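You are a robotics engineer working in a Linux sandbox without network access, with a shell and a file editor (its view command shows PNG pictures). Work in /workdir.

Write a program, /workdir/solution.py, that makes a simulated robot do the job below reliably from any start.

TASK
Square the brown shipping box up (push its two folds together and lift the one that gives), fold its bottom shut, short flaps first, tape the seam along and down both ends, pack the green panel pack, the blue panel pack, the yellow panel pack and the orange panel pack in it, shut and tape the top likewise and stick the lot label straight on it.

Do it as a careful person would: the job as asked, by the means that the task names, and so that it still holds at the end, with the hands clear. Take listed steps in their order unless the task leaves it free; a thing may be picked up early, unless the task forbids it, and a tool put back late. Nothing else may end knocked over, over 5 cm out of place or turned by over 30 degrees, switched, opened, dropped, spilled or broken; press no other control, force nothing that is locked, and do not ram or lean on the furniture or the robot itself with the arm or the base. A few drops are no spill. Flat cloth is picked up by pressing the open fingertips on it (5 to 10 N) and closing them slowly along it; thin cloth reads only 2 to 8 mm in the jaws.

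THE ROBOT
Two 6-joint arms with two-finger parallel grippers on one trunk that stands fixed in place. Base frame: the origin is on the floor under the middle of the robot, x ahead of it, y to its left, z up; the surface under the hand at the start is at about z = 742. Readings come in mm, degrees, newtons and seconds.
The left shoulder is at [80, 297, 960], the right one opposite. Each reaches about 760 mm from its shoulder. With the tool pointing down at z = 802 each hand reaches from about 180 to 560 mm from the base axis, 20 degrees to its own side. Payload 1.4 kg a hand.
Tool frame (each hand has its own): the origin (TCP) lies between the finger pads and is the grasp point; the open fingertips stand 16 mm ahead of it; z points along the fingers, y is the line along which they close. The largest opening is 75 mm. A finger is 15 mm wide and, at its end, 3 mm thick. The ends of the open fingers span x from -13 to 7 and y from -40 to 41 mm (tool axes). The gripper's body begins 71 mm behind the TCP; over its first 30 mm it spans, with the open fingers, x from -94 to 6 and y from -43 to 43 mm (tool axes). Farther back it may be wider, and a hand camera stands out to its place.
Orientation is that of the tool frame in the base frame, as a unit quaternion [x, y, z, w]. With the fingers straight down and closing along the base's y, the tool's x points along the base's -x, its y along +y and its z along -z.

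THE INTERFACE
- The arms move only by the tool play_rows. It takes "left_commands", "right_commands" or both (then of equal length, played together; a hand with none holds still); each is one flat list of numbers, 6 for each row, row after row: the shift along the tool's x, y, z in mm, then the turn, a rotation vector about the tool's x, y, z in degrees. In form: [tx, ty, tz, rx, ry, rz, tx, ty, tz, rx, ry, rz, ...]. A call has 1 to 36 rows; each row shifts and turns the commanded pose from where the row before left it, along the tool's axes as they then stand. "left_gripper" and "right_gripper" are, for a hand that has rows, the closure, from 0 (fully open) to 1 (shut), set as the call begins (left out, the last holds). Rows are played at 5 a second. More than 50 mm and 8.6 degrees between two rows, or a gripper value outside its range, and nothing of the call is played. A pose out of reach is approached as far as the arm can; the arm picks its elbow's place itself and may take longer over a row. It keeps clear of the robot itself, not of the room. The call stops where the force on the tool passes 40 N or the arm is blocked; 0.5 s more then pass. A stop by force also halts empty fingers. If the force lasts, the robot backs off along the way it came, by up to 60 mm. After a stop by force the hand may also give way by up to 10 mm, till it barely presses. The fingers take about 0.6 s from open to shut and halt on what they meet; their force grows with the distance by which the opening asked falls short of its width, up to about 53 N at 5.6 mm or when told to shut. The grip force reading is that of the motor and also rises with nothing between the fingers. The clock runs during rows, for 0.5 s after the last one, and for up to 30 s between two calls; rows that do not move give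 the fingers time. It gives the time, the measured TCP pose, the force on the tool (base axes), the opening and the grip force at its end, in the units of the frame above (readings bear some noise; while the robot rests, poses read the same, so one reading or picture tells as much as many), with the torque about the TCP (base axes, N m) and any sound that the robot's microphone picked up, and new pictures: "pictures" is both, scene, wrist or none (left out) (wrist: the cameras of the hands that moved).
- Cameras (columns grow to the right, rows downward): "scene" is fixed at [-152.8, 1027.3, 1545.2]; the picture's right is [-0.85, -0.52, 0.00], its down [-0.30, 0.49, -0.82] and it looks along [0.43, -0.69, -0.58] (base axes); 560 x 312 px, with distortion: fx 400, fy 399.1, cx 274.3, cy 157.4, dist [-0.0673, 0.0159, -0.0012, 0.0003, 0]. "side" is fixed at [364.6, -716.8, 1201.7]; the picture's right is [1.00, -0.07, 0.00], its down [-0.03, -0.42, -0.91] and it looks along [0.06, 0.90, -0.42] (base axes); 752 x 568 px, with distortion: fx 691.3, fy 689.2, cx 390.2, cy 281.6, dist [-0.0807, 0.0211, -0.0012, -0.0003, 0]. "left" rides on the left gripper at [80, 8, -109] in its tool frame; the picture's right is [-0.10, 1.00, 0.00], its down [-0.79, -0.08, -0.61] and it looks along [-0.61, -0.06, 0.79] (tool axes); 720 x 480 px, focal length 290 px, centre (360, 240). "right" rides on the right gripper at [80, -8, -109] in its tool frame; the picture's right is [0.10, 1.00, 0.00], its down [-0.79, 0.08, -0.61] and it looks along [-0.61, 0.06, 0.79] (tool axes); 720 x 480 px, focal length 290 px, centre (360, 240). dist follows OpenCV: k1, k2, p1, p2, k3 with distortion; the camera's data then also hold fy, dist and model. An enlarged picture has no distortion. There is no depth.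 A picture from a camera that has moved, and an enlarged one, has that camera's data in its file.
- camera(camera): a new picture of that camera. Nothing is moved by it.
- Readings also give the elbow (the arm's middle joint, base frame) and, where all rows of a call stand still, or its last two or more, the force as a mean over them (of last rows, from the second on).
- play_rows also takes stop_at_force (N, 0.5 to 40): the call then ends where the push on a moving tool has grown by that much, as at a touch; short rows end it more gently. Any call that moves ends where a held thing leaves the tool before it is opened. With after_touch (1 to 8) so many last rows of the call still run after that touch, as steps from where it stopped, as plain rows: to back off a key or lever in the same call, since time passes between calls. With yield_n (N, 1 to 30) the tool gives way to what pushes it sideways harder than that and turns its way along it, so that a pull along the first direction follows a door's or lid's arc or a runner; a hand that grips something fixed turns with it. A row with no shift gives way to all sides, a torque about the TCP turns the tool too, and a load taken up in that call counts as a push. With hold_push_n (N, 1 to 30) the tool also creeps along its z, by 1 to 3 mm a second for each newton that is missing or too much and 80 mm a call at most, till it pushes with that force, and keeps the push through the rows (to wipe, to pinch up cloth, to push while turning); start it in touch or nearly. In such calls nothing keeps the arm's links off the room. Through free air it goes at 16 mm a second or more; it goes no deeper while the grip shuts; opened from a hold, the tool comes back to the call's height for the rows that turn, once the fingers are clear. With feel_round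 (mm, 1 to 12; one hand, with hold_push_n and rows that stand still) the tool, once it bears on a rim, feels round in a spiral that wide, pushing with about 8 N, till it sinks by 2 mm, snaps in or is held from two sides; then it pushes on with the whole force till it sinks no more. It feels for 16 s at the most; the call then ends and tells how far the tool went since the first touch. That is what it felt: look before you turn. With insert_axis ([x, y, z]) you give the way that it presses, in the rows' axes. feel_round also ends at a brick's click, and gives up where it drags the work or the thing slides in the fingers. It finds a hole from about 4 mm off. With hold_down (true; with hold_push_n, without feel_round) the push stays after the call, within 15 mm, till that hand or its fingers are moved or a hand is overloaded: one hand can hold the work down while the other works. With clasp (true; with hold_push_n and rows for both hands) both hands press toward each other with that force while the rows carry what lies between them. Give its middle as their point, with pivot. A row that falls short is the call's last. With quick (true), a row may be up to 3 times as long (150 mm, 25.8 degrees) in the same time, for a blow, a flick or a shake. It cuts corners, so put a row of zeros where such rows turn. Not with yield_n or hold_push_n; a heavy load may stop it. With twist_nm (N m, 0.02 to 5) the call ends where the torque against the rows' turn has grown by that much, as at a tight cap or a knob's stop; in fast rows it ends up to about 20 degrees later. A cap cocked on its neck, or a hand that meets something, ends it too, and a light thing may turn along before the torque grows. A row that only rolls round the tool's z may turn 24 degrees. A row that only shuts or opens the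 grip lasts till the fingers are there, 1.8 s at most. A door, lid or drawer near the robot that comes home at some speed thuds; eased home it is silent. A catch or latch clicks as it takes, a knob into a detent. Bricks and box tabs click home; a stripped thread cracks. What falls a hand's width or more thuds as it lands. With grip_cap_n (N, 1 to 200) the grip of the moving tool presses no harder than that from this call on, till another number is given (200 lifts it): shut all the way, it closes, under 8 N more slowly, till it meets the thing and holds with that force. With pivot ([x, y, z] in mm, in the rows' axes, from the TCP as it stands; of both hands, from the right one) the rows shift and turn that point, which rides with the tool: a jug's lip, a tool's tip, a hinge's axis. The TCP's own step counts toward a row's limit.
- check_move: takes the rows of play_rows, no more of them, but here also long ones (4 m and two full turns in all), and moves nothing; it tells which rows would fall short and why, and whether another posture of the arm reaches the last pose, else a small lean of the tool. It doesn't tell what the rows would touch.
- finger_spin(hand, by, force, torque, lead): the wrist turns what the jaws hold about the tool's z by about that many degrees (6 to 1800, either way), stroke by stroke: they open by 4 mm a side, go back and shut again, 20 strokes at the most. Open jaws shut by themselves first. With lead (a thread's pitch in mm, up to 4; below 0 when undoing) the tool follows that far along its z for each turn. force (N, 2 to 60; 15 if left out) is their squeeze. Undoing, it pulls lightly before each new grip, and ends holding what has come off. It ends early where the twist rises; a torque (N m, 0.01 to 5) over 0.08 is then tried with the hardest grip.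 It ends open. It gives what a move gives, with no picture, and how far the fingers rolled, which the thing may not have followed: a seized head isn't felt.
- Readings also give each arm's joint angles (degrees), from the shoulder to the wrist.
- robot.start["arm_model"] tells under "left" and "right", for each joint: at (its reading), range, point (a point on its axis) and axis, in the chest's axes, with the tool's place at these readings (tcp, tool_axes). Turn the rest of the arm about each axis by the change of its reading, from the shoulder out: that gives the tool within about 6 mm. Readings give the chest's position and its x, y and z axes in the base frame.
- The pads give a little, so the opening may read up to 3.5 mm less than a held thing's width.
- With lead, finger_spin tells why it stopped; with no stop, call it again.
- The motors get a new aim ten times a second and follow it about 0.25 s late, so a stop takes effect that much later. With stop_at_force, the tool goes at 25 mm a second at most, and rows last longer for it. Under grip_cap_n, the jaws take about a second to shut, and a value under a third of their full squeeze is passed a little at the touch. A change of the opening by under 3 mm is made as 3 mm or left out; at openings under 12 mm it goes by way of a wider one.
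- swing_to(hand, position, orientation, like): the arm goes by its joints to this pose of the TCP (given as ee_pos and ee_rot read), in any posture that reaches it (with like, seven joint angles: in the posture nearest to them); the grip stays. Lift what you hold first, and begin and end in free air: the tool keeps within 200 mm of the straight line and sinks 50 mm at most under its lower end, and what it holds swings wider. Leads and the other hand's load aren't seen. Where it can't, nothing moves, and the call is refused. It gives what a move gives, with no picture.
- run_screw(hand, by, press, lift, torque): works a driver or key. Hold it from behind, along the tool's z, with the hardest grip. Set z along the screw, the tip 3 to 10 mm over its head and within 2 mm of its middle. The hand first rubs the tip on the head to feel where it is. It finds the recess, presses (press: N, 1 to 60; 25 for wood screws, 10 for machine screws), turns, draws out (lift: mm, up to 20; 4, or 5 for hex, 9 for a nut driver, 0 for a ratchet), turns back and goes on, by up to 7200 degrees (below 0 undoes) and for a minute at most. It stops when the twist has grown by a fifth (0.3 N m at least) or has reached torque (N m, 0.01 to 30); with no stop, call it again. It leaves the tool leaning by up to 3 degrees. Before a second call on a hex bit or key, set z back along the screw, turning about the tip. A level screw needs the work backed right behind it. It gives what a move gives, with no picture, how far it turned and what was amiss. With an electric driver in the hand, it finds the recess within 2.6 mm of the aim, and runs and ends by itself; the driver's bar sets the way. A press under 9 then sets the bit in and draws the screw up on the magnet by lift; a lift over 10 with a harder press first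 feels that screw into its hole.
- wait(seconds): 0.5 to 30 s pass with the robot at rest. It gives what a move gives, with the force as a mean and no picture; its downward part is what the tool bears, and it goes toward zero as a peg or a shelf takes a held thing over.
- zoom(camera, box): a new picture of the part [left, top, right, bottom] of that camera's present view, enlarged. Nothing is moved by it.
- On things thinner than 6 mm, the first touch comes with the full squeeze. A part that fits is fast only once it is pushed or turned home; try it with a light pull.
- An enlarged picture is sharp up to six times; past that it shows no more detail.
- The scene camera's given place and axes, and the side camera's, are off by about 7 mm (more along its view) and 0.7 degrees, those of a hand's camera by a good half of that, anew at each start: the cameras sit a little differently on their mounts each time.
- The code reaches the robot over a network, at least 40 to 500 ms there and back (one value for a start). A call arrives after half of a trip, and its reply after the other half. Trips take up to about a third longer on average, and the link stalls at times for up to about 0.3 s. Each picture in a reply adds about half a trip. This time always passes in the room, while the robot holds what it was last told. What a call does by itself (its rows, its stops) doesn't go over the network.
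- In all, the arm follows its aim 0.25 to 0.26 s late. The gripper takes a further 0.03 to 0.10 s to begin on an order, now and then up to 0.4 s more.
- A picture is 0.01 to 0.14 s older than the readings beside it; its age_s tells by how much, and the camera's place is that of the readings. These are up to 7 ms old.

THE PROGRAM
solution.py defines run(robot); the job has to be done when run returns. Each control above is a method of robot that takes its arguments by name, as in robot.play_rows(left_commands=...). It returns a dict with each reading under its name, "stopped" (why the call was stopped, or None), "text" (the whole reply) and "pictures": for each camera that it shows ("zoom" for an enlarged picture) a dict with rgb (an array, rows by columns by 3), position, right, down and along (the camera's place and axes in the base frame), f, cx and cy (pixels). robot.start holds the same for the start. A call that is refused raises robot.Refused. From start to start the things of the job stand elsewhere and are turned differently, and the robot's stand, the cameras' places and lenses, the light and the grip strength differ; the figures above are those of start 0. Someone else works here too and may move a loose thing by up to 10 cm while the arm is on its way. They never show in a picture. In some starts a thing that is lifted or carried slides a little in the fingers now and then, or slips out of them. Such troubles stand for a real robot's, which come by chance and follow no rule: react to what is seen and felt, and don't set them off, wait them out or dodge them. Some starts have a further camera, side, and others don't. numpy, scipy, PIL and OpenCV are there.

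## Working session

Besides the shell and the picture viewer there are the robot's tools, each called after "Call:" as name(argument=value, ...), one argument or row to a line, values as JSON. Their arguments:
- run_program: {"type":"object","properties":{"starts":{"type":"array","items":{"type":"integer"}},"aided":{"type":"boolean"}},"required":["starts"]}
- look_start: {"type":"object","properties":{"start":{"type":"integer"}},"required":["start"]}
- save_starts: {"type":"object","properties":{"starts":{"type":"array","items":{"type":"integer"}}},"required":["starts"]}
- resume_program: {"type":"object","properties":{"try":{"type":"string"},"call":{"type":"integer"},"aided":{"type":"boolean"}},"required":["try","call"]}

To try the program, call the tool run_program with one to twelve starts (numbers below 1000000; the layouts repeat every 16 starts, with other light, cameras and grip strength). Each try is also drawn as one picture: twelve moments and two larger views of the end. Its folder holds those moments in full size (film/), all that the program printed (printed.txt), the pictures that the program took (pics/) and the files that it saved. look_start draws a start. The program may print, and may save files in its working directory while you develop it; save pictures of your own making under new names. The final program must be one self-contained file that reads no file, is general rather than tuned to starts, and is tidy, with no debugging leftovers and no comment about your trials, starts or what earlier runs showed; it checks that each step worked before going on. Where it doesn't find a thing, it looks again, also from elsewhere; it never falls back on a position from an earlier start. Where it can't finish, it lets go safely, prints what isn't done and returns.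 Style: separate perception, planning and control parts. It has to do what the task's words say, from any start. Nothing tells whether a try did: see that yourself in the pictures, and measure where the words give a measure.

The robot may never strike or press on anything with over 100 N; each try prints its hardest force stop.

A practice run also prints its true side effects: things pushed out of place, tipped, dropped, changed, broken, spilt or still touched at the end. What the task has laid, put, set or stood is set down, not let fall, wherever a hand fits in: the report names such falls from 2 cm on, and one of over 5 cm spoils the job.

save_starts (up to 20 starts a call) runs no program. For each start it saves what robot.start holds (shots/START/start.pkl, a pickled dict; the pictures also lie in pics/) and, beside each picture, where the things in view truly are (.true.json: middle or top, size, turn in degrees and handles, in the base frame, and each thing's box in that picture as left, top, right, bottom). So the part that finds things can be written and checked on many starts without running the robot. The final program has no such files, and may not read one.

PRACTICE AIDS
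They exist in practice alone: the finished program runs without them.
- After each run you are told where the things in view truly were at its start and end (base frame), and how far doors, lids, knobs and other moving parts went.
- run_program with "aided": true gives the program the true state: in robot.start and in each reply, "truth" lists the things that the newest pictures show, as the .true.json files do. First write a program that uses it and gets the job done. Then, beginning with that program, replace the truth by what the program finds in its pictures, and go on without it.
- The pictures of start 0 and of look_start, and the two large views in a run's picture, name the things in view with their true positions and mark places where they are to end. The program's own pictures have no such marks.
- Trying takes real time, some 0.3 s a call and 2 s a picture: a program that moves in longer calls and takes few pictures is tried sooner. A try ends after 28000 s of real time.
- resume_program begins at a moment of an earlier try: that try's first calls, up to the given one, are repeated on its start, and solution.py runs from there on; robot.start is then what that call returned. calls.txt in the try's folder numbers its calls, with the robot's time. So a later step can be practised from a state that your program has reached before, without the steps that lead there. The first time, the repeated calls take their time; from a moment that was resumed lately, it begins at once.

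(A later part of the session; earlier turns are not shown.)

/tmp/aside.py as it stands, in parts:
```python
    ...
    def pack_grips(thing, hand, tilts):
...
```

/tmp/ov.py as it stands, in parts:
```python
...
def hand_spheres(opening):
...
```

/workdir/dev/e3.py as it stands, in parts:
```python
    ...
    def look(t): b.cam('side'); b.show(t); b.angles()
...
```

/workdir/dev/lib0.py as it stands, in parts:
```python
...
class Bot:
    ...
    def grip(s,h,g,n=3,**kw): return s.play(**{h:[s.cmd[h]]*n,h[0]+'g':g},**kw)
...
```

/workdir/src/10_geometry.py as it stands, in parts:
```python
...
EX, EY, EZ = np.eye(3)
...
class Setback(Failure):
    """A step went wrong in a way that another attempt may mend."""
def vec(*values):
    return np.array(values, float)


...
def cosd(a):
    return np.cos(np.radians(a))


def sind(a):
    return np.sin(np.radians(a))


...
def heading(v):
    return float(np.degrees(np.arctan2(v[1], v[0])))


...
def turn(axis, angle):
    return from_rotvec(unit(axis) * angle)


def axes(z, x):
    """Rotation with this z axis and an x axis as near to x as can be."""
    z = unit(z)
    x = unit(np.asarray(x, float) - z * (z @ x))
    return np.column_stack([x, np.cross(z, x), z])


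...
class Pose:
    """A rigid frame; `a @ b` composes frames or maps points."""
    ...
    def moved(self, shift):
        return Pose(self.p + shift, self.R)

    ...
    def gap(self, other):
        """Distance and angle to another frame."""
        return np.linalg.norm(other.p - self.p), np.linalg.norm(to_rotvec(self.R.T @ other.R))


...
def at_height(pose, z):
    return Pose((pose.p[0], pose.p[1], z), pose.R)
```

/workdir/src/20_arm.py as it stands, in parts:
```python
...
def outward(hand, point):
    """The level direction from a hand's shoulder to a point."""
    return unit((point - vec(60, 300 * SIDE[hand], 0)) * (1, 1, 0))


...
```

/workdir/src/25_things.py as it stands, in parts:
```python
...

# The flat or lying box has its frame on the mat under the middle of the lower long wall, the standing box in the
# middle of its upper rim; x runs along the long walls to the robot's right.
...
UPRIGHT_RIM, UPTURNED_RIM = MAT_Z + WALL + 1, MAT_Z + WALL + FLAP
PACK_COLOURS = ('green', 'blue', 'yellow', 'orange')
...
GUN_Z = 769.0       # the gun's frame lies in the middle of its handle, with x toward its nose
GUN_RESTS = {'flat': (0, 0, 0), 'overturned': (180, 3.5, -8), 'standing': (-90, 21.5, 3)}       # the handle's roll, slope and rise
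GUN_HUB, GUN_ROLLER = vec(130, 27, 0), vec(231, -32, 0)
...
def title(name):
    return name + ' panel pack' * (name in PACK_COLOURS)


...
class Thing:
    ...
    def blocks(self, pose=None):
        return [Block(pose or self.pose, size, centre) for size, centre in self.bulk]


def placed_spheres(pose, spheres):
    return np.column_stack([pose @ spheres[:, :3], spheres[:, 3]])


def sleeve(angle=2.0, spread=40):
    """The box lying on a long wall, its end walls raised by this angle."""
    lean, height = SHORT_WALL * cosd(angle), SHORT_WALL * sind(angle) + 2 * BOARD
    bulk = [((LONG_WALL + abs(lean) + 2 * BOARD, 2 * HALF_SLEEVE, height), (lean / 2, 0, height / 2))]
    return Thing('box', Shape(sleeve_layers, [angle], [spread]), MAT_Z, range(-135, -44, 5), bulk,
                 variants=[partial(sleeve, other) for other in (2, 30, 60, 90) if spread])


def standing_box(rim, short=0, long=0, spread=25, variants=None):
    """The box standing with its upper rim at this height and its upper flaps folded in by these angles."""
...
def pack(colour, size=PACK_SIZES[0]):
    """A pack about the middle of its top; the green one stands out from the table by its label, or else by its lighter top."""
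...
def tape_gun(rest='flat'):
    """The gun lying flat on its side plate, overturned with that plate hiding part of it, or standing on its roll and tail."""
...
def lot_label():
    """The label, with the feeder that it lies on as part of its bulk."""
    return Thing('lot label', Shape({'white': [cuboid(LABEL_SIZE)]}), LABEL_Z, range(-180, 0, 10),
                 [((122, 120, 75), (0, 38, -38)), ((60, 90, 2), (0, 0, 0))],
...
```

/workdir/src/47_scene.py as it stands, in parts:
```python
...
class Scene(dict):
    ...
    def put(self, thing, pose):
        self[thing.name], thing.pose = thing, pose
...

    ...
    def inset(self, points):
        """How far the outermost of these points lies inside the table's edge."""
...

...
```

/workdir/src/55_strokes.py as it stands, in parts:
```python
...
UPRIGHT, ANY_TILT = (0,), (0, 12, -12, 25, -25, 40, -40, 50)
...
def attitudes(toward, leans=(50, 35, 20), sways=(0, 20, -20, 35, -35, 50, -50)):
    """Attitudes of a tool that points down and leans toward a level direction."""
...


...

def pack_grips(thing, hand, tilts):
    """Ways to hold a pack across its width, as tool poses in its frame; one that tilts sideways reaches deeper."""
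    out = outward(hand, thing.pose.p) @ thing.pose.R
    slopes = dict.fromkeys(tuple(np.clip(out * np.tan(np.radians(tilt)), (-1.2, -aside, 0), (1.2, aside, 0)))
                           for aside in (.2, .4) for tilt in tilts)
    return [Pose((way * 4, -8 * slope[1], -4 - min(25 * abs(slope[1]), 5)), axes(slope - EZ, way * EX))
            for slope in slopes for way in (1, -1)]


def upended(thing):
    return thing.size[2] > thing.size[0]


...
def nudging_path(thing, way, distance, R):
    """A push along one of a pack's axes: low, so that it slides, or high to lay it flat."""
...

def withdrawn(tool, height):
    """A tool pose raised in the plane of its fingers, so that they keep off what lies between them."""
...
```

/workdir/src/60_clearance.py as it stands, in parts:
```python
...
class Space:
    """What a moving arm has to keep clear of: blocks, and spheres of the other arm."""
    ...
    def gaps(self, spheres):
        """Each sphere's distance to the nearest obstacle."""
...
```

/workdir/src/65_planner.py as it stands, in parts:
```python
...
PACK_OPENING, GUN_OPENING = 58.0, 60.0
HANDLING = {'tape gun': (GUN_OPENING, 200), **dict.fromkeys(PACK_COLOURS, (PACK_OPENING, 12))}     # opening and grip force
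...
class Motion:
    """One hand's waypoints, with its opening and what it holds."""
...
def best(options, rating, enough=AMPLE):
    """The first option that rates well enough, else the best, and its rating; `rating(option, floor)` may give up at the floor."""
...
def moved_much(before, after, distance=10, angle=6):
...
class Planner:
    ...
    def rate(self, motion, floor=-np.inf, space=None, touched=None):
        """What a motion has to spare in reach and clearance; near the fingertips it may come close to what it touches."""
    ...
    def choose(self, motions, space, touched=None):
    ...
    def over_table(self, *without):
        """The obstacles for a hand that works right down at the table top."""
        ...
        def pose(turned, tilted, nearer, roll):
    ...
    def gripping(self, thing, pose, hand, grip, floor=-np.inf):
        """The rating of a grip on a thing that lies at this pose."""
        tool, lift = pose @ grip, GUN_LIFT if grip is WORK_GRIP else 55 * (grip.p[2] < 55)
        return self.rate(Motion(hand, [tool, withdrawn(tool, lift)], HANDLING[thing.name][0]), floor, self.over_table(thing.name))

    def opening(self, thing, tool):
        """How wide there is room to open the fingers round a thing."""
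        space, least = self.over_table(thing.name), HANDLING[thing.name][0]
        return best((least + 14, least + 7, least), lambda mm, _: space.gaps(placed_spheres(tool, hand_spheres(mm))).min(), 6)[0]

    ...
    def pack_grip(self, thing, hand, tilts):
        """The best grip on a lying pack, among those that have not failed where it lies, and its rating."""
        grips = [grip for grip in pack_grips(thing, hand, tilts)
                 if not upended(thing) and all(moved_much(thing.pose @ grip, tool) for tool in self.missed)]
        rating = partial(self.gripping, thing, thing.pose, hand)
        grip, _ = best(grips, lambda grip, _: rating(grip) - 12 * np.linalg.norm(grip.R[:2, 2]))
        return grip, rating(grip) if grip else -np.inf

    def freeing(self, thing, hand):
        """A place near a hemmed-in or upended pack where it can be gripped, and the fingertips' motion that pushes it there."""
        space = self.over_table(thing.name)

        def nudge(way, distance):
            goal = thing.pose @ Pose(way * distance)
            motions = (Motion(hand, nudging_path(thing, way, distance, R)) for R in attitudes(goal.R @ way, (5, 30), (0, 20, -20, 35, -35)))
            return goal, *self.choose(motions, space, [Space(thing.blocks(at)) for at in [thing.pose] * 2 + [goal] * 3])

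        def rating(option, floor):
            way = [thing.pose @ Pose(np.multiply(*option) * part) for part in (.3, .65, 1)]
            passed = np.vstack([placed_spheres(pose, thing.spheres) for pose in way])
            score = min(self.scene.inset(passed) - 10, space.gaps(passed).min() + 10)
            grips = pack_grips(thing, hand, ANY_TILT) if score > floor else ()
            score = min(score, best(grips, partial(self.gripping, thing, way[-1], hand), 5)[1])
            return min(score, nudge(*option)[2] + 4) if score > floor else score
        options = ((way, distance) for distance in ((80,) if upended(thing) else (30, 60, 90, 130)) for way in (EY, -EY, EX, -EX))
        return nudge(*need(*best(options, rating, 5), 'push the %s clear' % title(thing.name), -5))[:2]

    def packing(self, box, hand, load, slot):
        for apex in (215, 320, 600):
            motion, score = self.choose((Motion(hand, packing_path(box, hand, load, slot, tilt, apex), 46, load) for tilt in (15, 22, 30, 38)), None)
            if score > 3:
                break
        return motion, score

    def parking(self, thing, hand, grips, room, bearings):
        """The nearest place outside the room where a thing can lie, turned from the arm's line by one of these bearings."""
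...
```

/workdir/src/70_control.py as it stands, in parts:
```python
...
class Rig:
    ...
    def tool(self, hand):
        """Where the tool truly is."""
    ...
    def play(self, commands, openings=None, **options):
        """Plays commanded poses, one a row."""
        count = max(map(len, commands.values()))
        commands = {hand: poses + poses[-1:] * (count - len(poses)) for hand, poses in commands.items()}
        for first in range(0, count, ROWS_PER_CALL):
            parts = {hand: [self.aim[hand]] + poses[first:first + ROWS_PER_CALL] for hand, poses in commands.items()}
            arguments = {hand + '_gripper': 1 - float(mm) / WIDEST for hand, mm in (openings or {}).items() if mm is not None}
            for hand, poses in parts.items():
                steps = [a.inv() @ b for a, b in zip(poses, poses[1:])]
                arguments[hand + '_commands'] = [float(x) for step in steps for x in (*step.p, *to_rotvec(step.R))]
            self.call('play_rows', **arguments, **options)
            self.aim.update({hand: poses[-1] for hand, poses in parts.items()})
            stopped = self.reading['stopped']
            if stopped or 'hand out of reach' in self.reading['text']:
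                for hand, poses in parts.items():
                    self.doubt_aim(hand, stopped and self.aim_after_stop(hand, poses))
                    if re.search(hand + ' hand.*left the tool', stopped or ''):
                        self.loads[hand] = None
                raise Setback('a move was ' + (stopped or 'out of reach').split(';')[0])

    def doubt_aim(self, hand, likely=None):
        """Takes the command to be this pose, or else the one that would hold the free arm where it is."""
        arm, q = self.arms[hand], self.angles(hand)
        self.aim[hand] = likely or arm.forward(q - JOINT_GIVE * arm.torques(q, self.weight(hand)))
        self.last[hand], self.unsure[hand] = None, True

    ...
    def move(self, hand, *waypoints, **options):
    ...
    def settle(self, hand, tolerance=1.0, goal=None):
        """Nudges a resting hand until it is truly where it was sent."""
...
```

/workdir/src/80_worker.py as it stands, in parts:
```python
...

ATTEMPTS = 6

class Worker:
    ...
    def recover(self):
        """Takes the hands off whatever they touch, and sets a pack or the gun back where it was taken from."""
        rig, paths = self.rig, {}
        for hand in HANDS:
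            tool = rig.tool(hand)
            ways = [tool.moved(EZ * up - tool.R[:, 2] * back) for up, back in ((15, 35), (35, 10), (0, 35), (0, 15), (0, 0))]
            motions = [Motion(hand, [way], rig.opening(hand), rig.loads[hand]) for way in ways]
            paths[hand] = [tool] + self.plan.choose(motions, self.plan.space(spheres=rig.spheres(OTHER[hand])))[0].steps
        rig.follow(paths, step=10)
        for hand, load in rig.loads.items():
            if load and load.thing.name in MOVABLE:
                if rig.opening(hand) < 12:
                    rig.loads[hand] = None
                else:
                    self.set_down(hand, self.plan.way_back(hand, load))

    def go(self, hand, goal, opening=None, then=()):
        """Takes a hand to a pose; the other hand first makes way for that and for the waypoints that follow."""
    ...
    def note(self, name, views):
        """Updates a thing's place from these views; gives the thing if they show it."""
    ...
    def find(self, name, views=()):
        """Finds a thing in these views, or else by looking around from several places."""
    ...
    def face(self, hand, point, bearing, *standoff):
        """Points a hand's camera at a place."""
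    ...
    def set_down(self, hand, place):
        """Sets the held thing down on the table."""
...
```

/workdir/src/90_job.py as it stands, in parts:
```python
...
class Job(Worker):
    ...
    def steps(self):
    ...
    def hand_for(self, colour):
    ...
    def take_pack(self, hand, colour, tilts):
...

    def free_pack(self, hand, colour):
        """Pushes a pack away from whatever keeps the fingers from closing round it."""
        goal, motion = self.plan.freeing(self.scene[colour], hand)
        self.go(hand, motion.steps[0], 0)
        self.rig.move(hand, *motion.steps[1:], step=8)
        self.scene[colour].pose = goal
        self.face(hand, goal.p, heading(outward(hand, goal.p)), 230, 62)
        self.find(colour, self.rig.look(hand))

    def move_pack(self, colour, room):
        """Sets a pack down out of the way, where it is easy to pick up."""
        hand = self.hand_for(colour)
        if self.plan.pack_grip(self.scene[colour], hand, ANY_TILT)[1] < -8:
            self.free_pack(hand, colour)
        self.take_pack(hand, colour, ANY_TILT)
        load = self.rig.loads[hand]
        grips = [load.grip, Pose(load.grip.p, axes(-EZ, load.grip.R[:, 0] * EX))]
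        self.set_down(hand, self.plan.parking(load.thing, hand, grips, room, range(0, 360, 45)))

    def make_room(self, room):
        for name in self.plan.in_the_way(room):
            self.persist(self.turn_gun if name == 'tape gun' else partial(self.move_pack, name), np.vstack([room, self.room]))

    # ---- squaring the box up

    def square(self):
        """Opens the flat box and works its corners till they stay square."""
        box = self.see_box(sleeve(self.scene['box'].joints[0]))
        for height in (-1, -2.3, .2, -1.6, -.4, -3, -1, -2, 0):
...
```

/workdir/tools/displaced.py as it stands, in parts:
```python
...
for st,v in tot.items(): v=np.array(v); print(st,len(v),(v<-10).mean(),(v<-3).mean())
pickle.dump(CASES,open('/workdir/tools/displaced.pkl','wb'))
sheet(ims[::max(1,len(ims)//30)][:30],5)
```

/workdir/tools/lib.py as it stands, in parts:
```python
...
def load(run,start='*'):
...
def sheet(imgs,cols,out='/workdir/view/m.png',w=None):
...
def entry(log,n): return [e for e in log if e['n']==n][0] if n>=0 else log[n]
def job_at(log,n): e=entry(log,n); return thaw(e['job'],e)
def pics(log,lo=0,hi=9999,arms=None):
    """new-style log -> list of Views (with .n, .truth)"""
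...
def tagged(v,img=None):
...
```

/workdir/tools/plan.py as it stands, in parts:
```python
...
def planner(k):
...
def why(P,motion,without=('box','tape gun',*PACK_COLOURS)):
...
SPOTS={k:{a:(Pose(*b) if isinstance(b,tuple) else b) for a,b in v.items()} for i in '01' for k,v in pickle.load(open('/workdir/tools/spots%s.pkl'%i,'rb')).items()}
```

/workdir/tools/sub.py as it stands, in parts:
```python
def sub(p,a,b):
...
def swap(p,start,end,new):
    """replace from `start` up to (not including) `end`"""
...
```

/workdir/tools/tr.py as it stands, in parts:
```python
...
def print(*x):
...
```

```bash
cd /workdir && grep -n "def lot_label" -A12 src/25_things.py; grep -n "def hand_spheres" -A22 src/60_clearance.py; cat > /tmp/v.py <<'EOF'
exec(open('tools/plan.py').read())
L=load(126,247)
V=pics(L,412,470)
print([v.n for v in V])
sheet([tagged(v) for v in V if v.n in (414,455,464,468)]+[tagged(v) for v in V if 430<v.n<454 and v.arm.hand=='left'][:2],2)
for n in (420,458,472,522):
    j=job_at(L,n); tool=j.plan.missed[-1]
    print(n,tool.p,tool.R[:,2],tool.R[:,0],j.scene['lot label'].pose.p,j.scene['lot label'].pose.yaw,[why(j.plan,Motion('left',[tool,withdrawn(tool,20),withdrawn(tool,38),withdrawn(tool,55)],o),('green',)) for o in (58,65,72)])
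print(entry(L,458)['truth'].keys())
for k,v in entry(L,458)['truth'].items():
    if 'label' in k: print(k,v)
EOF
python3 /tmp/v.py
```

```text
144:def lot_label():
145-    """The label, with the feeder that it lies on as part of its bulk."""
146-    return Thing('lot label', Shape({'white': [cuboid(LABEL_SIZE)]}), LABEL_Z, range(-180, 0, 10),
147-                 [((122, 120, 75), (0, 38, -38)), ((60, 90, 2), (0, 0, 0))],
148-                 np.array([(x, y, -4, 17) for x in (-15, 15) for y in (-28, 0, 28)], float))
149-
150-
9:def hand_spheres(opening):
10-    """The hand as spheres (x, y, z, radius) in the tool frame."""
11-    layers = ((12, (-9, 3), 4), (2, (-19, -8, 2), 5), (-12, (-31, -15, 0), 7), (-28, (-45, -24, -3), 9),
12-              (-44, (-60, -42, -23, -5), 11), (-58, (-76, -53, -30, -7), 13))
13-    fingers = [(x, side * (opening / 2 + .9 * r), z, r) for side in (-1, 1) for z, xs, r in layers for x in xs]
14-    body = [(x, y, -86, 19) for x in (-78, -55, -33, -10) for y in (-27, 0, 27)] + [(-44, 0, z, 34) for z in (-118, -142, -166)]
15-    camera = [(x, 0, -114, 10) for x in (10, 26, 42, 58)] + [(82, 0, -112, 22)]
16-    return np.array(fingers + body + camera, float)
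17-
18-
19-class Body:
20-    """An arm with its hand, and with what that holds, as spheres."""
21-
22-    def __init__(self, arm, opening, load=None):
23-        self.arm = arm
24-        self.hand = hand_spheres(opening) if load is None else np.vstack([hand_spheres(opening), load])
25-        self.radii = np.r_[self.hand[:, 3], [36] * 4, [33] * 7, 56, [45] * 6]
26-
27-    def centres(self, q):
28-        tool, points, directions = self.arm.chain(q + self.arm.errors[:6])
29-        wrist = tool @ (-HAND_OFFSET, 0, -HAND_LENGTH)
30-        forearm = turn(directions[2], np.degrees(np.arctan2(60, 245))) @ (points[3] - points[2]) * 245 / FOREARM
31-        return self.arm.errors[6:9] + np.vstack([
[414, 422, 427, 431, 434, 437, 440, 443, 446, 449, 452, 455, 464, 468]
420 [416.  240.7 771. ] [ 0.4 -0.1 -0.9] [-0.1 -1.   0. ] [493.  213.1 815. ] -73.83995873067066 [(np.float64(0.4553639016930333), 'label/fing@0'), (np.float64(-2.6045120293458695), 'label/fing@0'), (np.float64(-5.664387960384886), 'label/fing@0')]
458 [421.3 248.7 771. ] [ 0.2 -0.  -1. ] [ 0.1  1.  -0. ] [493.  213.1 815. ] -73.83995873067066 [(np.float64(-5.705634717034286), 'label/fing@2'), (np.float64(-6.030658200746188), 'label/fing@1'), (np.float64(-9.126358993121585), 'label/fing@0')]
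472 [419.5 239.6 771. ] [ 0.4 -0.1 -0.9] [-0.1 -1.   0. ] [493.  213.1 815. ] -73.83995873067066 [(np.float64(-3.10479633900734), 'label/fing@0'), (np.float64(-5.698296911365446), 'label/fing@0'), (np.float64(-8.738845551635904), 'label/fing@0')]
522 [416.8 249.1 777. ] [ 0.4 -0.1 -0.9] [ 0.1  1.  -0.1] [493.  213.1 815. ] -73.83995873067066 [(np.float64(-3.15009429207886), 'label/fing@0'), (np.float64(-2.1107424601515277), 'label/fing@0'), (np.float64(-4.541393878257281), 'label/fing@0')]
dict_keys(['box', 'green panel pack', 'box inside', 'blue panel pack', 'yellow panel pack', 'orange panel pack', 'lot label', 'box back wall', 'box back bottom flap', 'box back top flap', 'box front bottom flap', 'box left bottom flap', 'box left wall', 'box front top flap', 'box left top flap', 'label feeder', 'red tape gun', 'box right bottom flap', 'boxing leaflet', 'box right wall', 'box right top flap'])
lot label {'name': 'lot label', 'centre': [493.0, 214.0, 815.0], 'size': [60.0, 90.0, 0.0], 'yaw': -74.0, 'tilt': 0, 'foot_top_z': [814.0, 816.0]}
label feeder {'name': 'label feeder', 'centre': [529.0, 224.0, 777.0], 'size': [120.0, 118.0, 75.0], 'yaw': -74.0, 'tilt': 0, 'foot_top_z': [740.0, 815.0]}
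```

View /workdir/view/m.png

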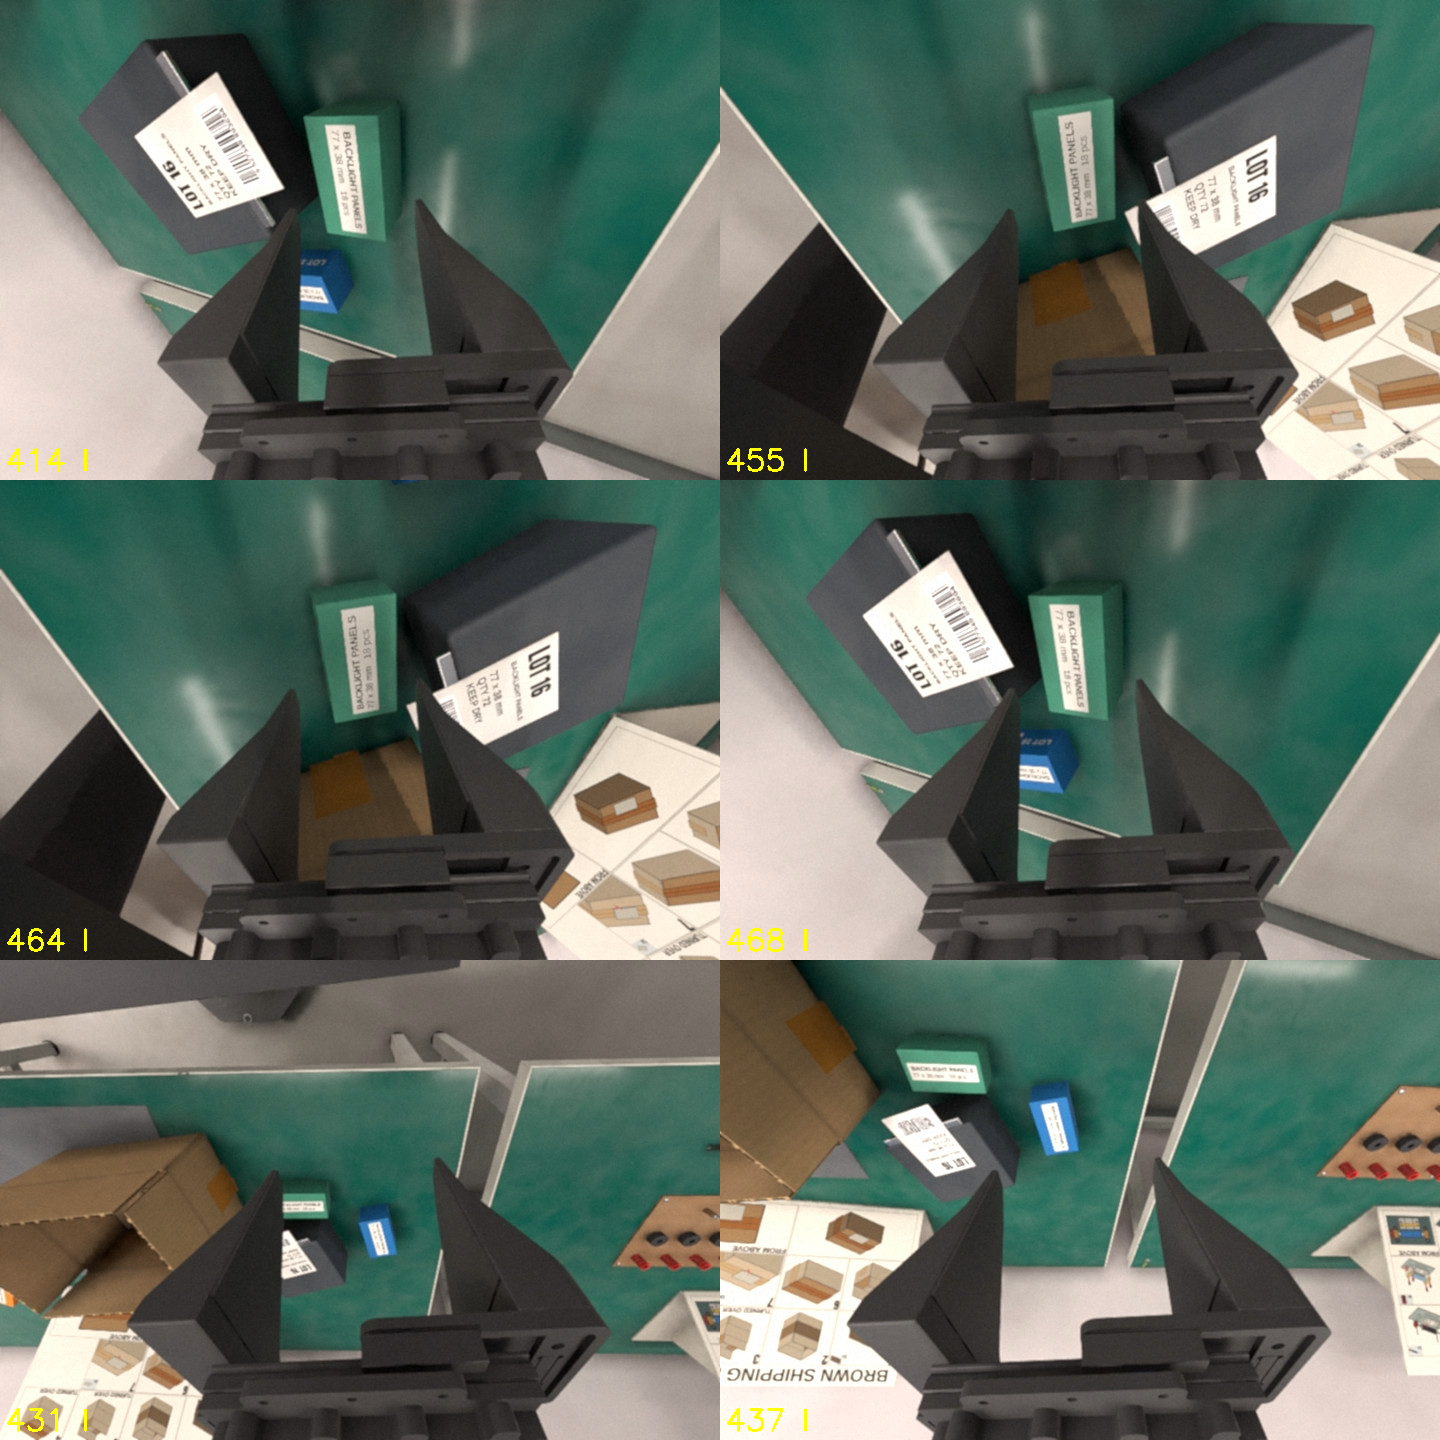

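```bash
cd /workdir && rm -rf old/src_v2 && cp -r src old/src_v2 && cat tools/sub.py && sed -n 1,30p src/55_strokes.py && grep -n "class Step" -A28 src/*.py | cut -d- -f3- | head -40; grep -n "def withdrawn" -A4 src/*.py; grep -n "class Space" -A28 src/60_clearance.py; grep -n "class Thing" -A22 src/25_things.py
```

```text
def sub(p,a,b):
    import glob
    p=glob.glob('/workdir/src/%s*'%p)[0] if '/' not in p else p; s=open(p).read(); assert s.count(a)==1,(p,s.count(a),a); open(p,'w').write(s.replace(a,b))
def swap(p,start,end,new):
    """replace from `start` up to (not including) `end`"""
    import glob
    p=glob.glob('/workdir/src/%s*'%p)[0] if '/' not in p else p; s=open(p).read(); assert s.count(start)==1,(p,s.count(start),start); a=s.index(start); b=s.index(end,a+1) if end else len(s); open(p,'w').write(s[:a]+new+s[b:])
# ======================================================================================
# Planning: where the fingers go for each piece of work
# ======================================================================================

FINGERTIP, TIP_FRONT, TIP_MIDDLE, TIP_BACK = vec(0, 0, 16), vec(5, 0, 16), vec(-3, 0, 16), vec(-8, 0, 16)
TAPING_YAW = -48.0
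CLASP_FORCE = 6.0
HOOK_OPENING, CLASP_OPENING, LABEL_OPENING, PAD_OPENING = 32.0, 62.0, 34.0, 30.0
FLAP_OPENING = {'left': PAD_OPENING, 'right': 0.0}
WORK_GRIP = Pose((45, 0, 0), turn(EZ, 180) @ DOWN)      # the tool in the gun's frame
TAIL_GRIP = WORK_GRIP.moved(-75 * EX)
UPRIGHT, ANY_TILT = (0,), (0, 12, -12, 25, -25, 40, -40, 50)
TAB_DEPTH = 43.0
PACK_SLOTS = ((-3, 30, 0), (-3, -30, 0), (-16, 30, 1), (-16, -30, 1))       # x, y and layer in the box


class Step:
    """A true tool pose, with the force that a point of the tool is to exert there."""

    def __init__(self, pose, push=(0, 0, 0), at=FINGERTIP):
        self.pose, self.push, self.at = pose, np.array(push, float), np.array(at, float)

    def blend(self, other, part):
        at = other.at if not self.push.any() else self.at if not other.push.any() else self.at + (other.at - self.at) * part
        return Step(self.pose.blend(other.pose, part), self.push + (other.push - self.push) * part, at)

    def moved(self, shift):
        return Step(self.pose.moved(shift), self.push, self.at)

    def forces(self, load=None):
src/55_strokes.py:17:class Step:
    """A true tool pose, with the force that a point of the tool is to exert there."""

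    def __init__(self, pose, push=(0, 0, 0), at=FINGERTIP):
        self.pose, self.push, self.at = pose, np.array(push, float), np.array(at, float)

    def blend(self, other, part):
        at = other.at if not self.push.any() else self.at if not other.push.any() else self.at + (other.at - self.at) * part
        return Step(self.pose.blend(other.pose, part), self.push + (other.push - self.push) * part, at)

    def moved(self, shift):
        return Step(self.pose.moved(shift), self.push, self.at)

    def forces(self, load=None):
        """The outside forces on the tool, each as (point in the tool frame, force)."""
        return [(self.at, -self.push)] * bool(self.push.any()) + ([(load.centre, -EZ * load.thing.weight)] if load else [])


def as_step(goal):
    return goal if isinstance(goal, Step) else Step(goal)


class Load:
    """A thing in a hand; `grip` is the tool's pose in the thing's frame."""

    def __init__(self, thing, grip):
        self.thing, self.grip = thing, grip
        self.centre, self.spheres = grip.inv() @ thing.centre, placed_spheres(grip.inv(), thing.spheres)

src/55_strokes.py:294:def withdrawn(tool, height):
src/55_strokes.py-295-    """A tool pose raised in the plane of its fingers, so that they keep off what lies between them."""
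src/55_strokes.py-296-    return tool.moved(height * (EZ - tool.R[:, 1] * tool.R[2, 1]))
src/55_strokes.py-297-
src/55_strokes.py-298-
48:class Space:
49-    """What a moving arm has to keep clear of: blocks, and spheres of the other arm."""
50-
51-    def __init__(self, blocks, spheres=None):
52-        self.R, self.half = np.array([b.pose.R for b in blocks]), np.array([b.half for b in blocks])[:, None]
53-        self.origin = np.array([b.pose.p @ b.pose.R for b in blocks])[:, None]
54-        self.spheres = spheres
55-
56-    def gaps(self, spheres):
57-        """Each sphere's distance to the nearest obstacle."""
58-        out = np.abs(spheres[:, :3] @ self.R - self.origin) - self.half
59-        gaps = (np.linalg.norm(np.maximum(out, 0), axis=2) + np.minimum(out.max(2), 0)).min(0) - spheres[:, 3]
60-        return gaps if self.spheres is None else np.minimum(gaps, distances(spheres, self.spheres))
61-
62-    def arm_gaps(self, spheres):
63-        """The same for an arm's spheres, whose hand also has to keep off its own upper arm."""
64-        gaps = self.gaps(spheres)
65-        gaps[HAND_PART] = np.minimum(gaps[HAND_PART], distances(spheres[HAND_PART], spheres[UPPER_ARM_PART]))
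66-        return gaps
67-
68-    def clearance(self, body, q):
69-        return self.arm_gaps(body.spheres(q)).min()
70-
71-
72-def find_route(body, space, start, goal):
73-    """Joint angles to pass, in straight joint moves, so as to get from start to goal with as wide a berth as there is."""
74-    for margin, widening in ((22, .25), (15, .08), (8, 0)):
75-        route = search_route(body, space, start, goal, margin, widening)
76-        if route:
67:class Thing:
68-    """A loose thing: how it looks and lies, its bulk as blocks and as spheres in its own frame, and where it is."""
69-
70-    def __init__(self, name, shape, z, yaws, bulk, spheres=None, weight=0, centre=(0, 0, 0), variants=(), rest=None):
71-        self.name, self.shape, self.z, self.yaws, self.bulk, self.rest = name, shape, z, yaws, bulk, rest
72-        self.spheres, self.weight, self.centre, self.variants = spheres, weight, centre, variants
73-        self.size, self.pose, self.source, self.joints = vec(*bulk[0][0]), None, None, shape.joints
74-
75-    def blocks(self, pose=None):
76-        return [Block(pose or self.pose, size, centre) for size, centre in self.bulk]
77-
78-
79-def placed_spheres(pose, spheres):
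80-    return np.column_stack([pose @ spheres[:, :3], spheres[:, 3]])
81-
82-
83-def sleeve(angle=2.0, spread=40):
84-    """The box lying on a long wall, its end walls raised by this angle."""
85-    lean, height = SHORT_WALL * cosd(angle), SHORT_WALL * sind(angle) + 2 * BOARD
86-    bulk = [((LONG_WALL + abs(lean) + 2 * BOARD, 2 * HALF_SLEEVE, height), (lean / 2, 0, height / 2))]
87-    return Thing('box', Shape(sleeve_layers, [angle], [spread]), MAT_Z, range(-135, -44, 5), bulk,
88-                 variants=[partial(sleeve, other) for other in (2, 30, 60, 90) if spread])
89-
```

```bash
cd /workdir && diff old/src_v1/80_worker.py src/80_worker.py; grep -n "def tape_gun" -A28 src/25_things.py | grep -n -i "bulk\|Thing(" ; cat > /tmp/e.py <<'EOF'
exec(open('tools/sub.py').read())
sub('55',"UPRIGHT, ANY_TILT = (0,), (0, 12, -12, 25, -25, 40, -40, 50)","UPRIGHT, ANY_TILT = (0,), (0, 12, -12, 25, -25, 37, -37, 48, -48)")
swap('55','def pack_grips(','def upended','''def pack_grips(tilts):
    """Ways to hold a pack squarely across its width, tilted along its length, as tool poses in its frame."""
    return [Pose((way * 4, 0, -4), axes(EX * sind(tilt) - EZ * cosd(tilt), way * EX)) for tilt in tilts for way in (1, -1)]


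''')
sub('55','''def withdrawn(tool, height):''','''def raking_path(thing, way, distance, grip):
    """The open fingers' way slantwise round a pack and on across it, so that the hind one draws it out of a narrow gap."""
    slanted = Pose(way * 2 - EZ * 2, turn(np.cross(EZ, way), 22)) @ grip
    start, far, end = (thing.pose @ slanted.moved(way * along) for along in (0, distance + 4, distance))
    return [withdrawn(start, 60), start, far, end, withdrawn(end, 60)]


def withdrawn(tool, height):''')
sub('65','''        return self.rate(Motion(hand, [tool, withdrawn(tool, lift)], HANDLING[thing.name][0]), floor, self.over_table(thing.name))''',
'''        motion = Motion(hand, [withdrawn(tool, lift * part) for part in (0, 1, .4)], HANDLING[thing.name][0])
        return self.rate(motion, floor, self.over_table(thing.name))''')
sub('65','''        return best((least + 14, least + 7, least), lambda mm, _: space.gaps(placed_spheres(tool, hand_spheres(mm))).min(), 6)[0]''',
'''        return next((mm for mm in (least + 14, least + 7) if space.gaps(placed_spheres(tool, hand_spheres(mm))).min() > 6), least)''')
sub('65','''        grips = [grip for grip in pack_grips(thing, hand, tilts)
                 if not upended(thing) and all(moved_much(thing.pose @ grip, tool) for tool in self.missed)]''',
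'''        grips = [grip for grip in pack_grips(tilts) if not upended(thing) and all(moved_much(thing.pose @ grip, tool) for tool in self.missed)]''')
swap('65','    def freeing(','    def packing(','''    def nudging(self, thing, hand, way, distance):
        """The fingers' motion that pushes a pack along one of its axes, and its rating."""
        goal = thing.pose @ Pose(way * distance)
        motions = [Motion(hand, nudging_path(thing, way, distance, R)) for R in attitudes(goal.R @ way, (5, 30), (0, 20, -20, 35, -35))]
        if way[1] and not upended(thing):
            motions += [Motion(hand, raking_path(thing, way, distance, grip), PACK_OPENING + 2) for grip in pack_grips(ANY_TILT[:3])]
        return self.choose(motions, self.over_table(thing.name), [Space(thing.blocks(at)) for at in [thing.pose] * 2 + [goal] * 3])

    def freeing(self, thing, hand):
        """The way and the distance that take a hemmed-in or upended pack to where it can be gripped, and their rating."""
        space = self.over_table(thing.name)

        def rating(option, floor):
            way = [thing.pose @ Pose(np.multiply(*option) * part) for part in (.3, .65, 1)]
            passed = [placed_spheres(pose, thing.spheres) for pose in way]
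            score = min(self.scene.inset(passed[-1]) - 5, space.gaps(np.vstack(passed)).min() + 10)
            grips = pack_grips(ANY_TILT) if score > floor else ()
            score = min(score, best(grips, partial(self.gripping, thing, way[-1], hand), 5)[1])
            return min(score, self.nudging(thing, hand, *option)[1] + 4) if score > floor else score
        distances = (80,) if upended(thing) else (30, 60, 90, 130)
        return best(((way, distance) for distance in distances for way in (EY, -EY, EX, -EX)), rating, 5)

''')
sub('65',"distances = (80,) if","lengths = (80,) if"); sub('65',"for distance in distances for way","for distance in lengths for way")
swap('90','    def free_pack(','    def make_room(','''    def free_pack(self, hand, colour):
        """Pushes a pack away from whatever keeps the fingers from closing round it, if there is a way to."""
        rig, thing, expected = self.rig, self.scene[colour], self.scene[colour].pose
        push, score = self.plan.freeing(thing, hand)
        if score < -5:
            return
        motion = self.plan.nudging(thing, hand, *push)[0]
        self.go(hand, motion.steps[0], motion.opening)
        seen = (self.note(colour, rig.look(hand)) or thing).pose
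        if moved_much(expected, seen):
            raise Setback('the %s has moved' % title(colour))
        rig.settle(hand)
        rig.move(hand, *[step.moved(seen.p - expected.p) for step in motion.steps], step=8)
        self.scene[colour].pose = goal = seen @ Pose(np.multiply(*push))
        self.face(hand, goal.p, heading(outward(hand, goal.p)), 230, 62)
        self.find(colour, rig.look(hand))

    def move_pack(self, colour, room):
        """Sets a pack down out of the way, where it is easy to pick up."""
        hand = self.hand_for(colour)
        if self.plan.pack_grip(self.scene[colour], hand, ANY_TILT)[1] < -2:
            self.free_pack(hand, colour)
        self.take_pack(hand, colour, ANY_TILT)
        load = self.rig.loads[hand]
        grips = [load.grip, Pose(load.grip.p, axes(-EZ, load.grip.R[:, 0] * EX))]
        self.set_down(hand, self.plan.parking(load.thing, hand, grips, room, range(0, 360, 45)))

''')
sub('70','''                    if re.search(hand + ' hand.*left the tool', stopped or ''):
                        self.loads[hand] = None
''','''                    if re.search(hand + ' hand.*left the tool', stopped or ''):
                        self.check_jaws(hand)
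''')
sub('70','''    def doubt_aim(self''','''    def check_jaws(self, hand):
        """Gives a hand's load up for lost if the jaws have closed too far to be holding it."""
        if self.loads[hand] and self.opening(hand) < self.loads[hand].thing.size[1] - 10:
            self.loads[hand] = None

    def doubt_aim(self''')
sub('80','''                if rig.opening(hand) < 12:
                    rig.loads[hand] = None
                else:
''','''                rig.check_jaws(hand)
                if rig.loads[hand]:
''')
sub('80','ATTEMPTS = 6','ATTEMPTS = 8')
EOF
python3 /tmp/e.py; cat > /tmp/f.py <<'EOF'
exec(open('tools/plan.py').read())
print([tape_gun(r).size for r in ('flat','overturned','standing','leaning')], lot_label().size)
t=pack('blue'); t.pose=Pose()
for way in (EY,-EY):
    for p in raking_path(t,way,30,pack_grips((0,))[0])[:2]: print(way,p.p,p.R[:,2],p@(0,30,16),p@(0,-30,16))
cases=[(k,st,c,None,None) for k in sorted(SPOTS) for st in ('flat','standing') for c in PACK_COLOURS]+pickle.load(open('tools/displaced.pkl','rb'))
cases.append((7,'standing','green',vec(420,243,780),turn(EZ,87)))
for k,state,c,p,R in cases:
    P=planner(k); s=P.scene; S=SPOTS[k]
    form,pose=dict(flat=(sleeve(),s['box'].pose),tube=(sleeve(88),S['goal']@Pose(EX*S['shift'])),standing=(standing_box(UPRIGHT_RIM),at_height(S['spot'],UPRIGHT_RIM)))[state]
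    s.put(form,pose)
    if p is not None: s[c].pose=Pose(p,R)
    hand='left' if s[c].pose.p[1]>S['spot'].p[1] else 'right'
    sc=P.pack_grip(s[c],hand,ANY_TILT)[1]
    if sc>=-2: continue
    t=time.time(); was=s[c].pose
    push,score=P.freeing(s[c],hand); m,ms=P.nudging(s[c],hand,*push); s[c].pose=goal=was@Pose(np.multiply(*push))
    print(k,state,c,'own' if p is None else 'moved',was.p[:2],round(was.yaw),round(sc),'->',round(score),goal.p-was.p,'rake' if m.opening else 'push',round(ms),round(P.pack_grip(s[c],hand,ANY_TILT)[1]),'%.1fs'%(time.time()-t),flush=True)
EOF
python3 /tmp/f.py
```

```text
160c160
<         if abs(rig.opening(hand) - thing.size[1]) > 8 or rig.tool(hand).gap(tool)[0] > 10:
---
>         if not -8 <= rig.opening(hand) - thing.size[1] <= 8 + 12 * abs(grip.R[2, 1]) or rig.tool(hand).gap(tool)[0] > 10:
10:123-    bulk = [((130, 24, 44), (5, 0, -7)), ((40, 56, 30), (55, 4, -14)), ((108, 108, 58), GUN_HUB), ((62, 70, 56), (214, -10, -1))]
13:126-    return Thing('tape gun', shape, GUN_Z + rise, range(0, 360, 6),
14:127-                 [(np.abs(turn(EX, roll)) @ size, frame @ centre) for size, centre in bulk], placed_spheres(frame, np.array(spheres, float)),
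25:138-    bulk = [((130, 26, 44), (5, 0, -7)), ((40, 60, 70), (60, 0, 8)), ((150, 70, 110), (155, 0, 28))]
27:140-    return Thing('tape gun', Shape(handle_layers, (slope, rise), (10, 8), tolerance=7), GUN_Z, range(0, 360, 6), bulk,Traceback (most recent call last):
  File "/tmp/f.py", line 2, in <module>
    print([tape_gun(r).size for r in ('flat','overturned','standing','leaning')], lot_label().size)
           ~~~~~~~~^^^
  File "/workdir/src/25_things.py", line 116, in tape_gun
    roll, slope, rise = GUN_RESTS[rest]
                        ~~~~~~~~~^^^^^^
KeyError: 'leaning'
```

```bash
cd /workdir && python3 - <<'EOF'
exec(open('tools/sub.py').read())
sub('70','thing.size[1] - 10:','thing.size[1] - 12:')
sub('80','if not -8 <= rig.opening(hand) - thing.size[1] <= 8 + 12 * abs(grip.R[2, 1]) or','if abs(rig.opening(hand) - thing.size[1]) > 8 or')
EOF
sed -i "s/,'leaning')/)/" /tmp/f.py; python3 /tmp/f.py; cat tools/dryall.sh
```

```text
[array([130.,  24.,  44.]), array([130.,  24.,  44.]), array([130.,  44.,  24.])] [122. 120.  75.]
[0. 1. 0.] [ 4.  21.3 45.9] [ 0.  -0.4 -0.9] [  4.  -12.5  42.3] [ 4.  43.2 19.8]
[0. 1. 0.] [ 4.   0.5 -5.7] [ 0.  -0.4 -0.9] [  4.  -33.3  -9.3] [  4.   22.3 -31.8]
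[-0. -1. -0.] [  4.  -21.3  45.9] [ 0.   0.4 -0.9] [  4.  -43.2  19.8] [ 4.  12.5 42.3]
[-0. -1. -0.] [ 4.  -0.5 -5.7] [ 0.   0.4 -0.9] [  4.  -22.3 -31.8] [ 4.  33.3 -9.3]
3 flat blue own [205.9 237.1] 90 -16 -> 4 [30.  -0.1  0. ] rake 0 14 0.6s
3 standing blue own [205.9 237.1] 90 -16 -> 4 [30.  -0.1  0. ] rake 0 14 0.6s
7 standing blue own [549.8  85.2] 171 -31 -> -4 [59.2 -9.7  0. ] push -8 4 0.7s
0 flat orange moved [ 445.7 -232.6] 11 -11 -> 14 [127.7  24.4   0. ] push 10 20 0.6s
1 flat orange moved [ 445.8 -279.6] 170 -10 -> 8 [-59.   10.7   0. ] push 17 14 0.4s
1 standing green moved [428.7 331.4] 62 -8 -> 5 [-28.3 -52.9   0. ] push 1 14 0.5s
2 tube yellow moved [ 357.  -229.2] 168 -24 -> -5 [ -6.4 -29.3   0. ] rake -9 6 0.7s
2 tube orange moved [ 521.8 -279.3] 19 -6 -> 9 [  9.8 -28.4   0. ] rake 5 10 0.3s
3 tube green moved [288.9 177. ] -1 -4 -> 13 [ -0.7 -30.    0. ] push 16 13 0.3s
3 standing green moved [235.   94.3] -1 -13 -> 4 [ 1.3 60.   0. ] push 13 4 0.6s
3 standing green moved [265.7  65.8] -1 -16 -> 8 [ 2. 90.  0.] push 17 8 0.6s
4 tube orange moved [ 609.2 -431.1] 146 -6 -> 7 [ 24.8 -17.    0. ] push 16 7 0.5s
4 standing orange moved [ 609.3 -422.8] 146 -3 -> 7 [ 24.8 -17.    0. ] push 16 7 0.5s
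5 standing orange moved [ 603.  -310.3] -6 -2 -> 12 [59.6 -6.5  0. ] push 15 12 0.5s
6 tube blue moved [290.6 163.6] 157 -17 -> 10 [23.5 55.2  0. ] push 6 20 0.4s
6 tube blue moved [399.9 157.2] 157 -9 -> 1 [11.8 27.6  0. ] rake -3 19 1.1s
7 tube blue moved [510.3  56.5] 171 -11 -> 5 [ 4.9 29.6  0. ] rake 1 19 0.4s
7 standing blue moved [519.4  10. ] 171 -36 -> -32 [14.6 88.8  0. ] push 0 -32 0.9s
7 standing blue moved [558.4  21.9] 171 -43 -> 2 [59.2 -9.7  0. ] push -2 5 0.6s
9 flat green moved [312.1 354.3] 1 -3 -> 6 [  0.3 -30.    0. ] rake 2 11 0.4s
9 tube blue moved [280.3 412.4] 69 -7 -> 16 [-10.8 -28.    0. ] push 12 17 0.4s
9 tube orange moved [ 563.6 -255. ] 138 -5 -> 7 [-22.3  20.    0. ] push 11 10 0.3s
9 standing blue moved [284.3 440.4] 69 -5 -> 14 [-21.5 -56.    0. ] push 20 14 0.7s
9 standing orange moved [ 562.4 -177.5] 138 -5 -> 7 [-20.  -22.3   0. ] push 9 7 0.1s
10 standing blue moved [681.6 377.4] 0 -17 -> 3 [  0.3 -90.    0. ] push -1 20 0.6s
11 tube green moved [587.  160.6] 159 -4 -> 7 [ 56.  -21.6   0. ] push 12 7 0.6s
11 standing yellow moved [ 503.4 -241.2] 27 -8 -> 10 [53.7 26.8  0. ] push 11 10 0.5s
14 tube green moved [504.2 416.1] -5 -4 -> 12 [ 2.7 29.9  0. ] push 8 19 0.2s
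14 tube yellow moved [ 481.3 -393.9] 151 -7 -> 12 [-52.3  29.5   0. ] push 11 18 0.3s
14 standing yellow moved [ 461.8 -386. ] 151 -4 -> 6 [-26.1  14.7   0. ] push 12 12 0.2s
15 flat blue moved [280.3 349.5] 12 -4 -> 7 [ 19.4 -87.9   0. ] push 19 7 0.7s
15 flat blue moved [324.  297.3] 12 -5 -> 12 [  6.5 -29.3   0. ] push 16 12 0.3s
15 tube green moved [264.7 129.9] 15 -4 -> 5 [-7.8 29.   0. ] push 10 4 0.3s
15 tube blue moved [310.7 299.5] 12 -6 -> 6 [  6.5 -29.3   0. ] push 15 6 0.4s
15 standing blue moved [313.  243.3] 12 -6 -> 5 [58.6 12.9  0. ] push 11 1 0.6s
7 standing green moved [420. 243.] 87 -7 -> 4 [ 3.1 59.9  0. ] push 0 20 0.8s
#!/bin/bash
# dry-run layouts in two processes
L=${@:-0 1 2 3 4 5 6 7 8 9 10 11 12 13 14 15}
echo $L | tr ' ' '\n' | OMP_NUM_THREADS=1 OPENBLAS_NUM_THREADS=1 xargs -P2 -I{} sh -c 'python3 /workdir/tools/dry.py {} > /tmp/dry_{}.txt 2>&1'
for k in $L; do cat /tmp/dry_$k.txt | cut -c1-150 | awk '{k=$0; sub(/^\[[0-9]+\]/,"",k); if(!(k in s)){s[k]=1; print}}' | grep -v "persist:\|^\[[0-9]*\] \['" | tail -9; done
```

```bash
cd /workdir && python3 - <<'EOF'
exec(open('tools/sub.py').read())
sub('55','Pose(way * 2 - EZ * 2,','Pose(way * 3.5 - EZ * 3,')
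EOF
./build.py && time timeout 570 tools/dryall.sh 3 7 4 2 | tail -30
```

```text
== layout 3
[452] reached step 16 t 1122.2
   cpu 33
== layout 7
[521] reached step 16 t 1210.3
   cpu 31
== layout 4
[475] reached step 16 t 1108.9
   cpu 25
== layout 2
[512] reached step 16 t 1207.6
   cpu 40
real	1m13.171s
user	2m8.982s
sys	0m0.528s
```

```bash
cd /workdir && timeout 570 tools/dryall.sh 0 1 5 6 8 9 10 11 12 13 14 15 | grep -v cpu | tail -40; grep -L "reached step 16" /tmp/dry_*.txt; df -h /workdir | tail -1
```

```text
== layout 0
[439] reached step 16 t 1058.9
== layout 1
[442] reached step 16 t 1067.6
== layout 5
[469] reached step 16 t 1109.9
== layout 6
[457] reached step 16 t 1092.9
== layout 8
[451] reached step 16 t 1086.9
== layout 9
[487] reached step 16 t 1137.7
== layout 10
[493] reached step 16 t 1155.3
== layout 11
[470] reached step 16 t 1111.0
== layout 12
[455] reached step 16 t 1100.5
== layout 13
[462] reached step 16 t 1103.2
== layout 14
[473] reached step 16 t 1116.9
== layout 15
[456] reached step 16 t 1080.8
/dev/vda        252G  7.9G   74G  10% /
```

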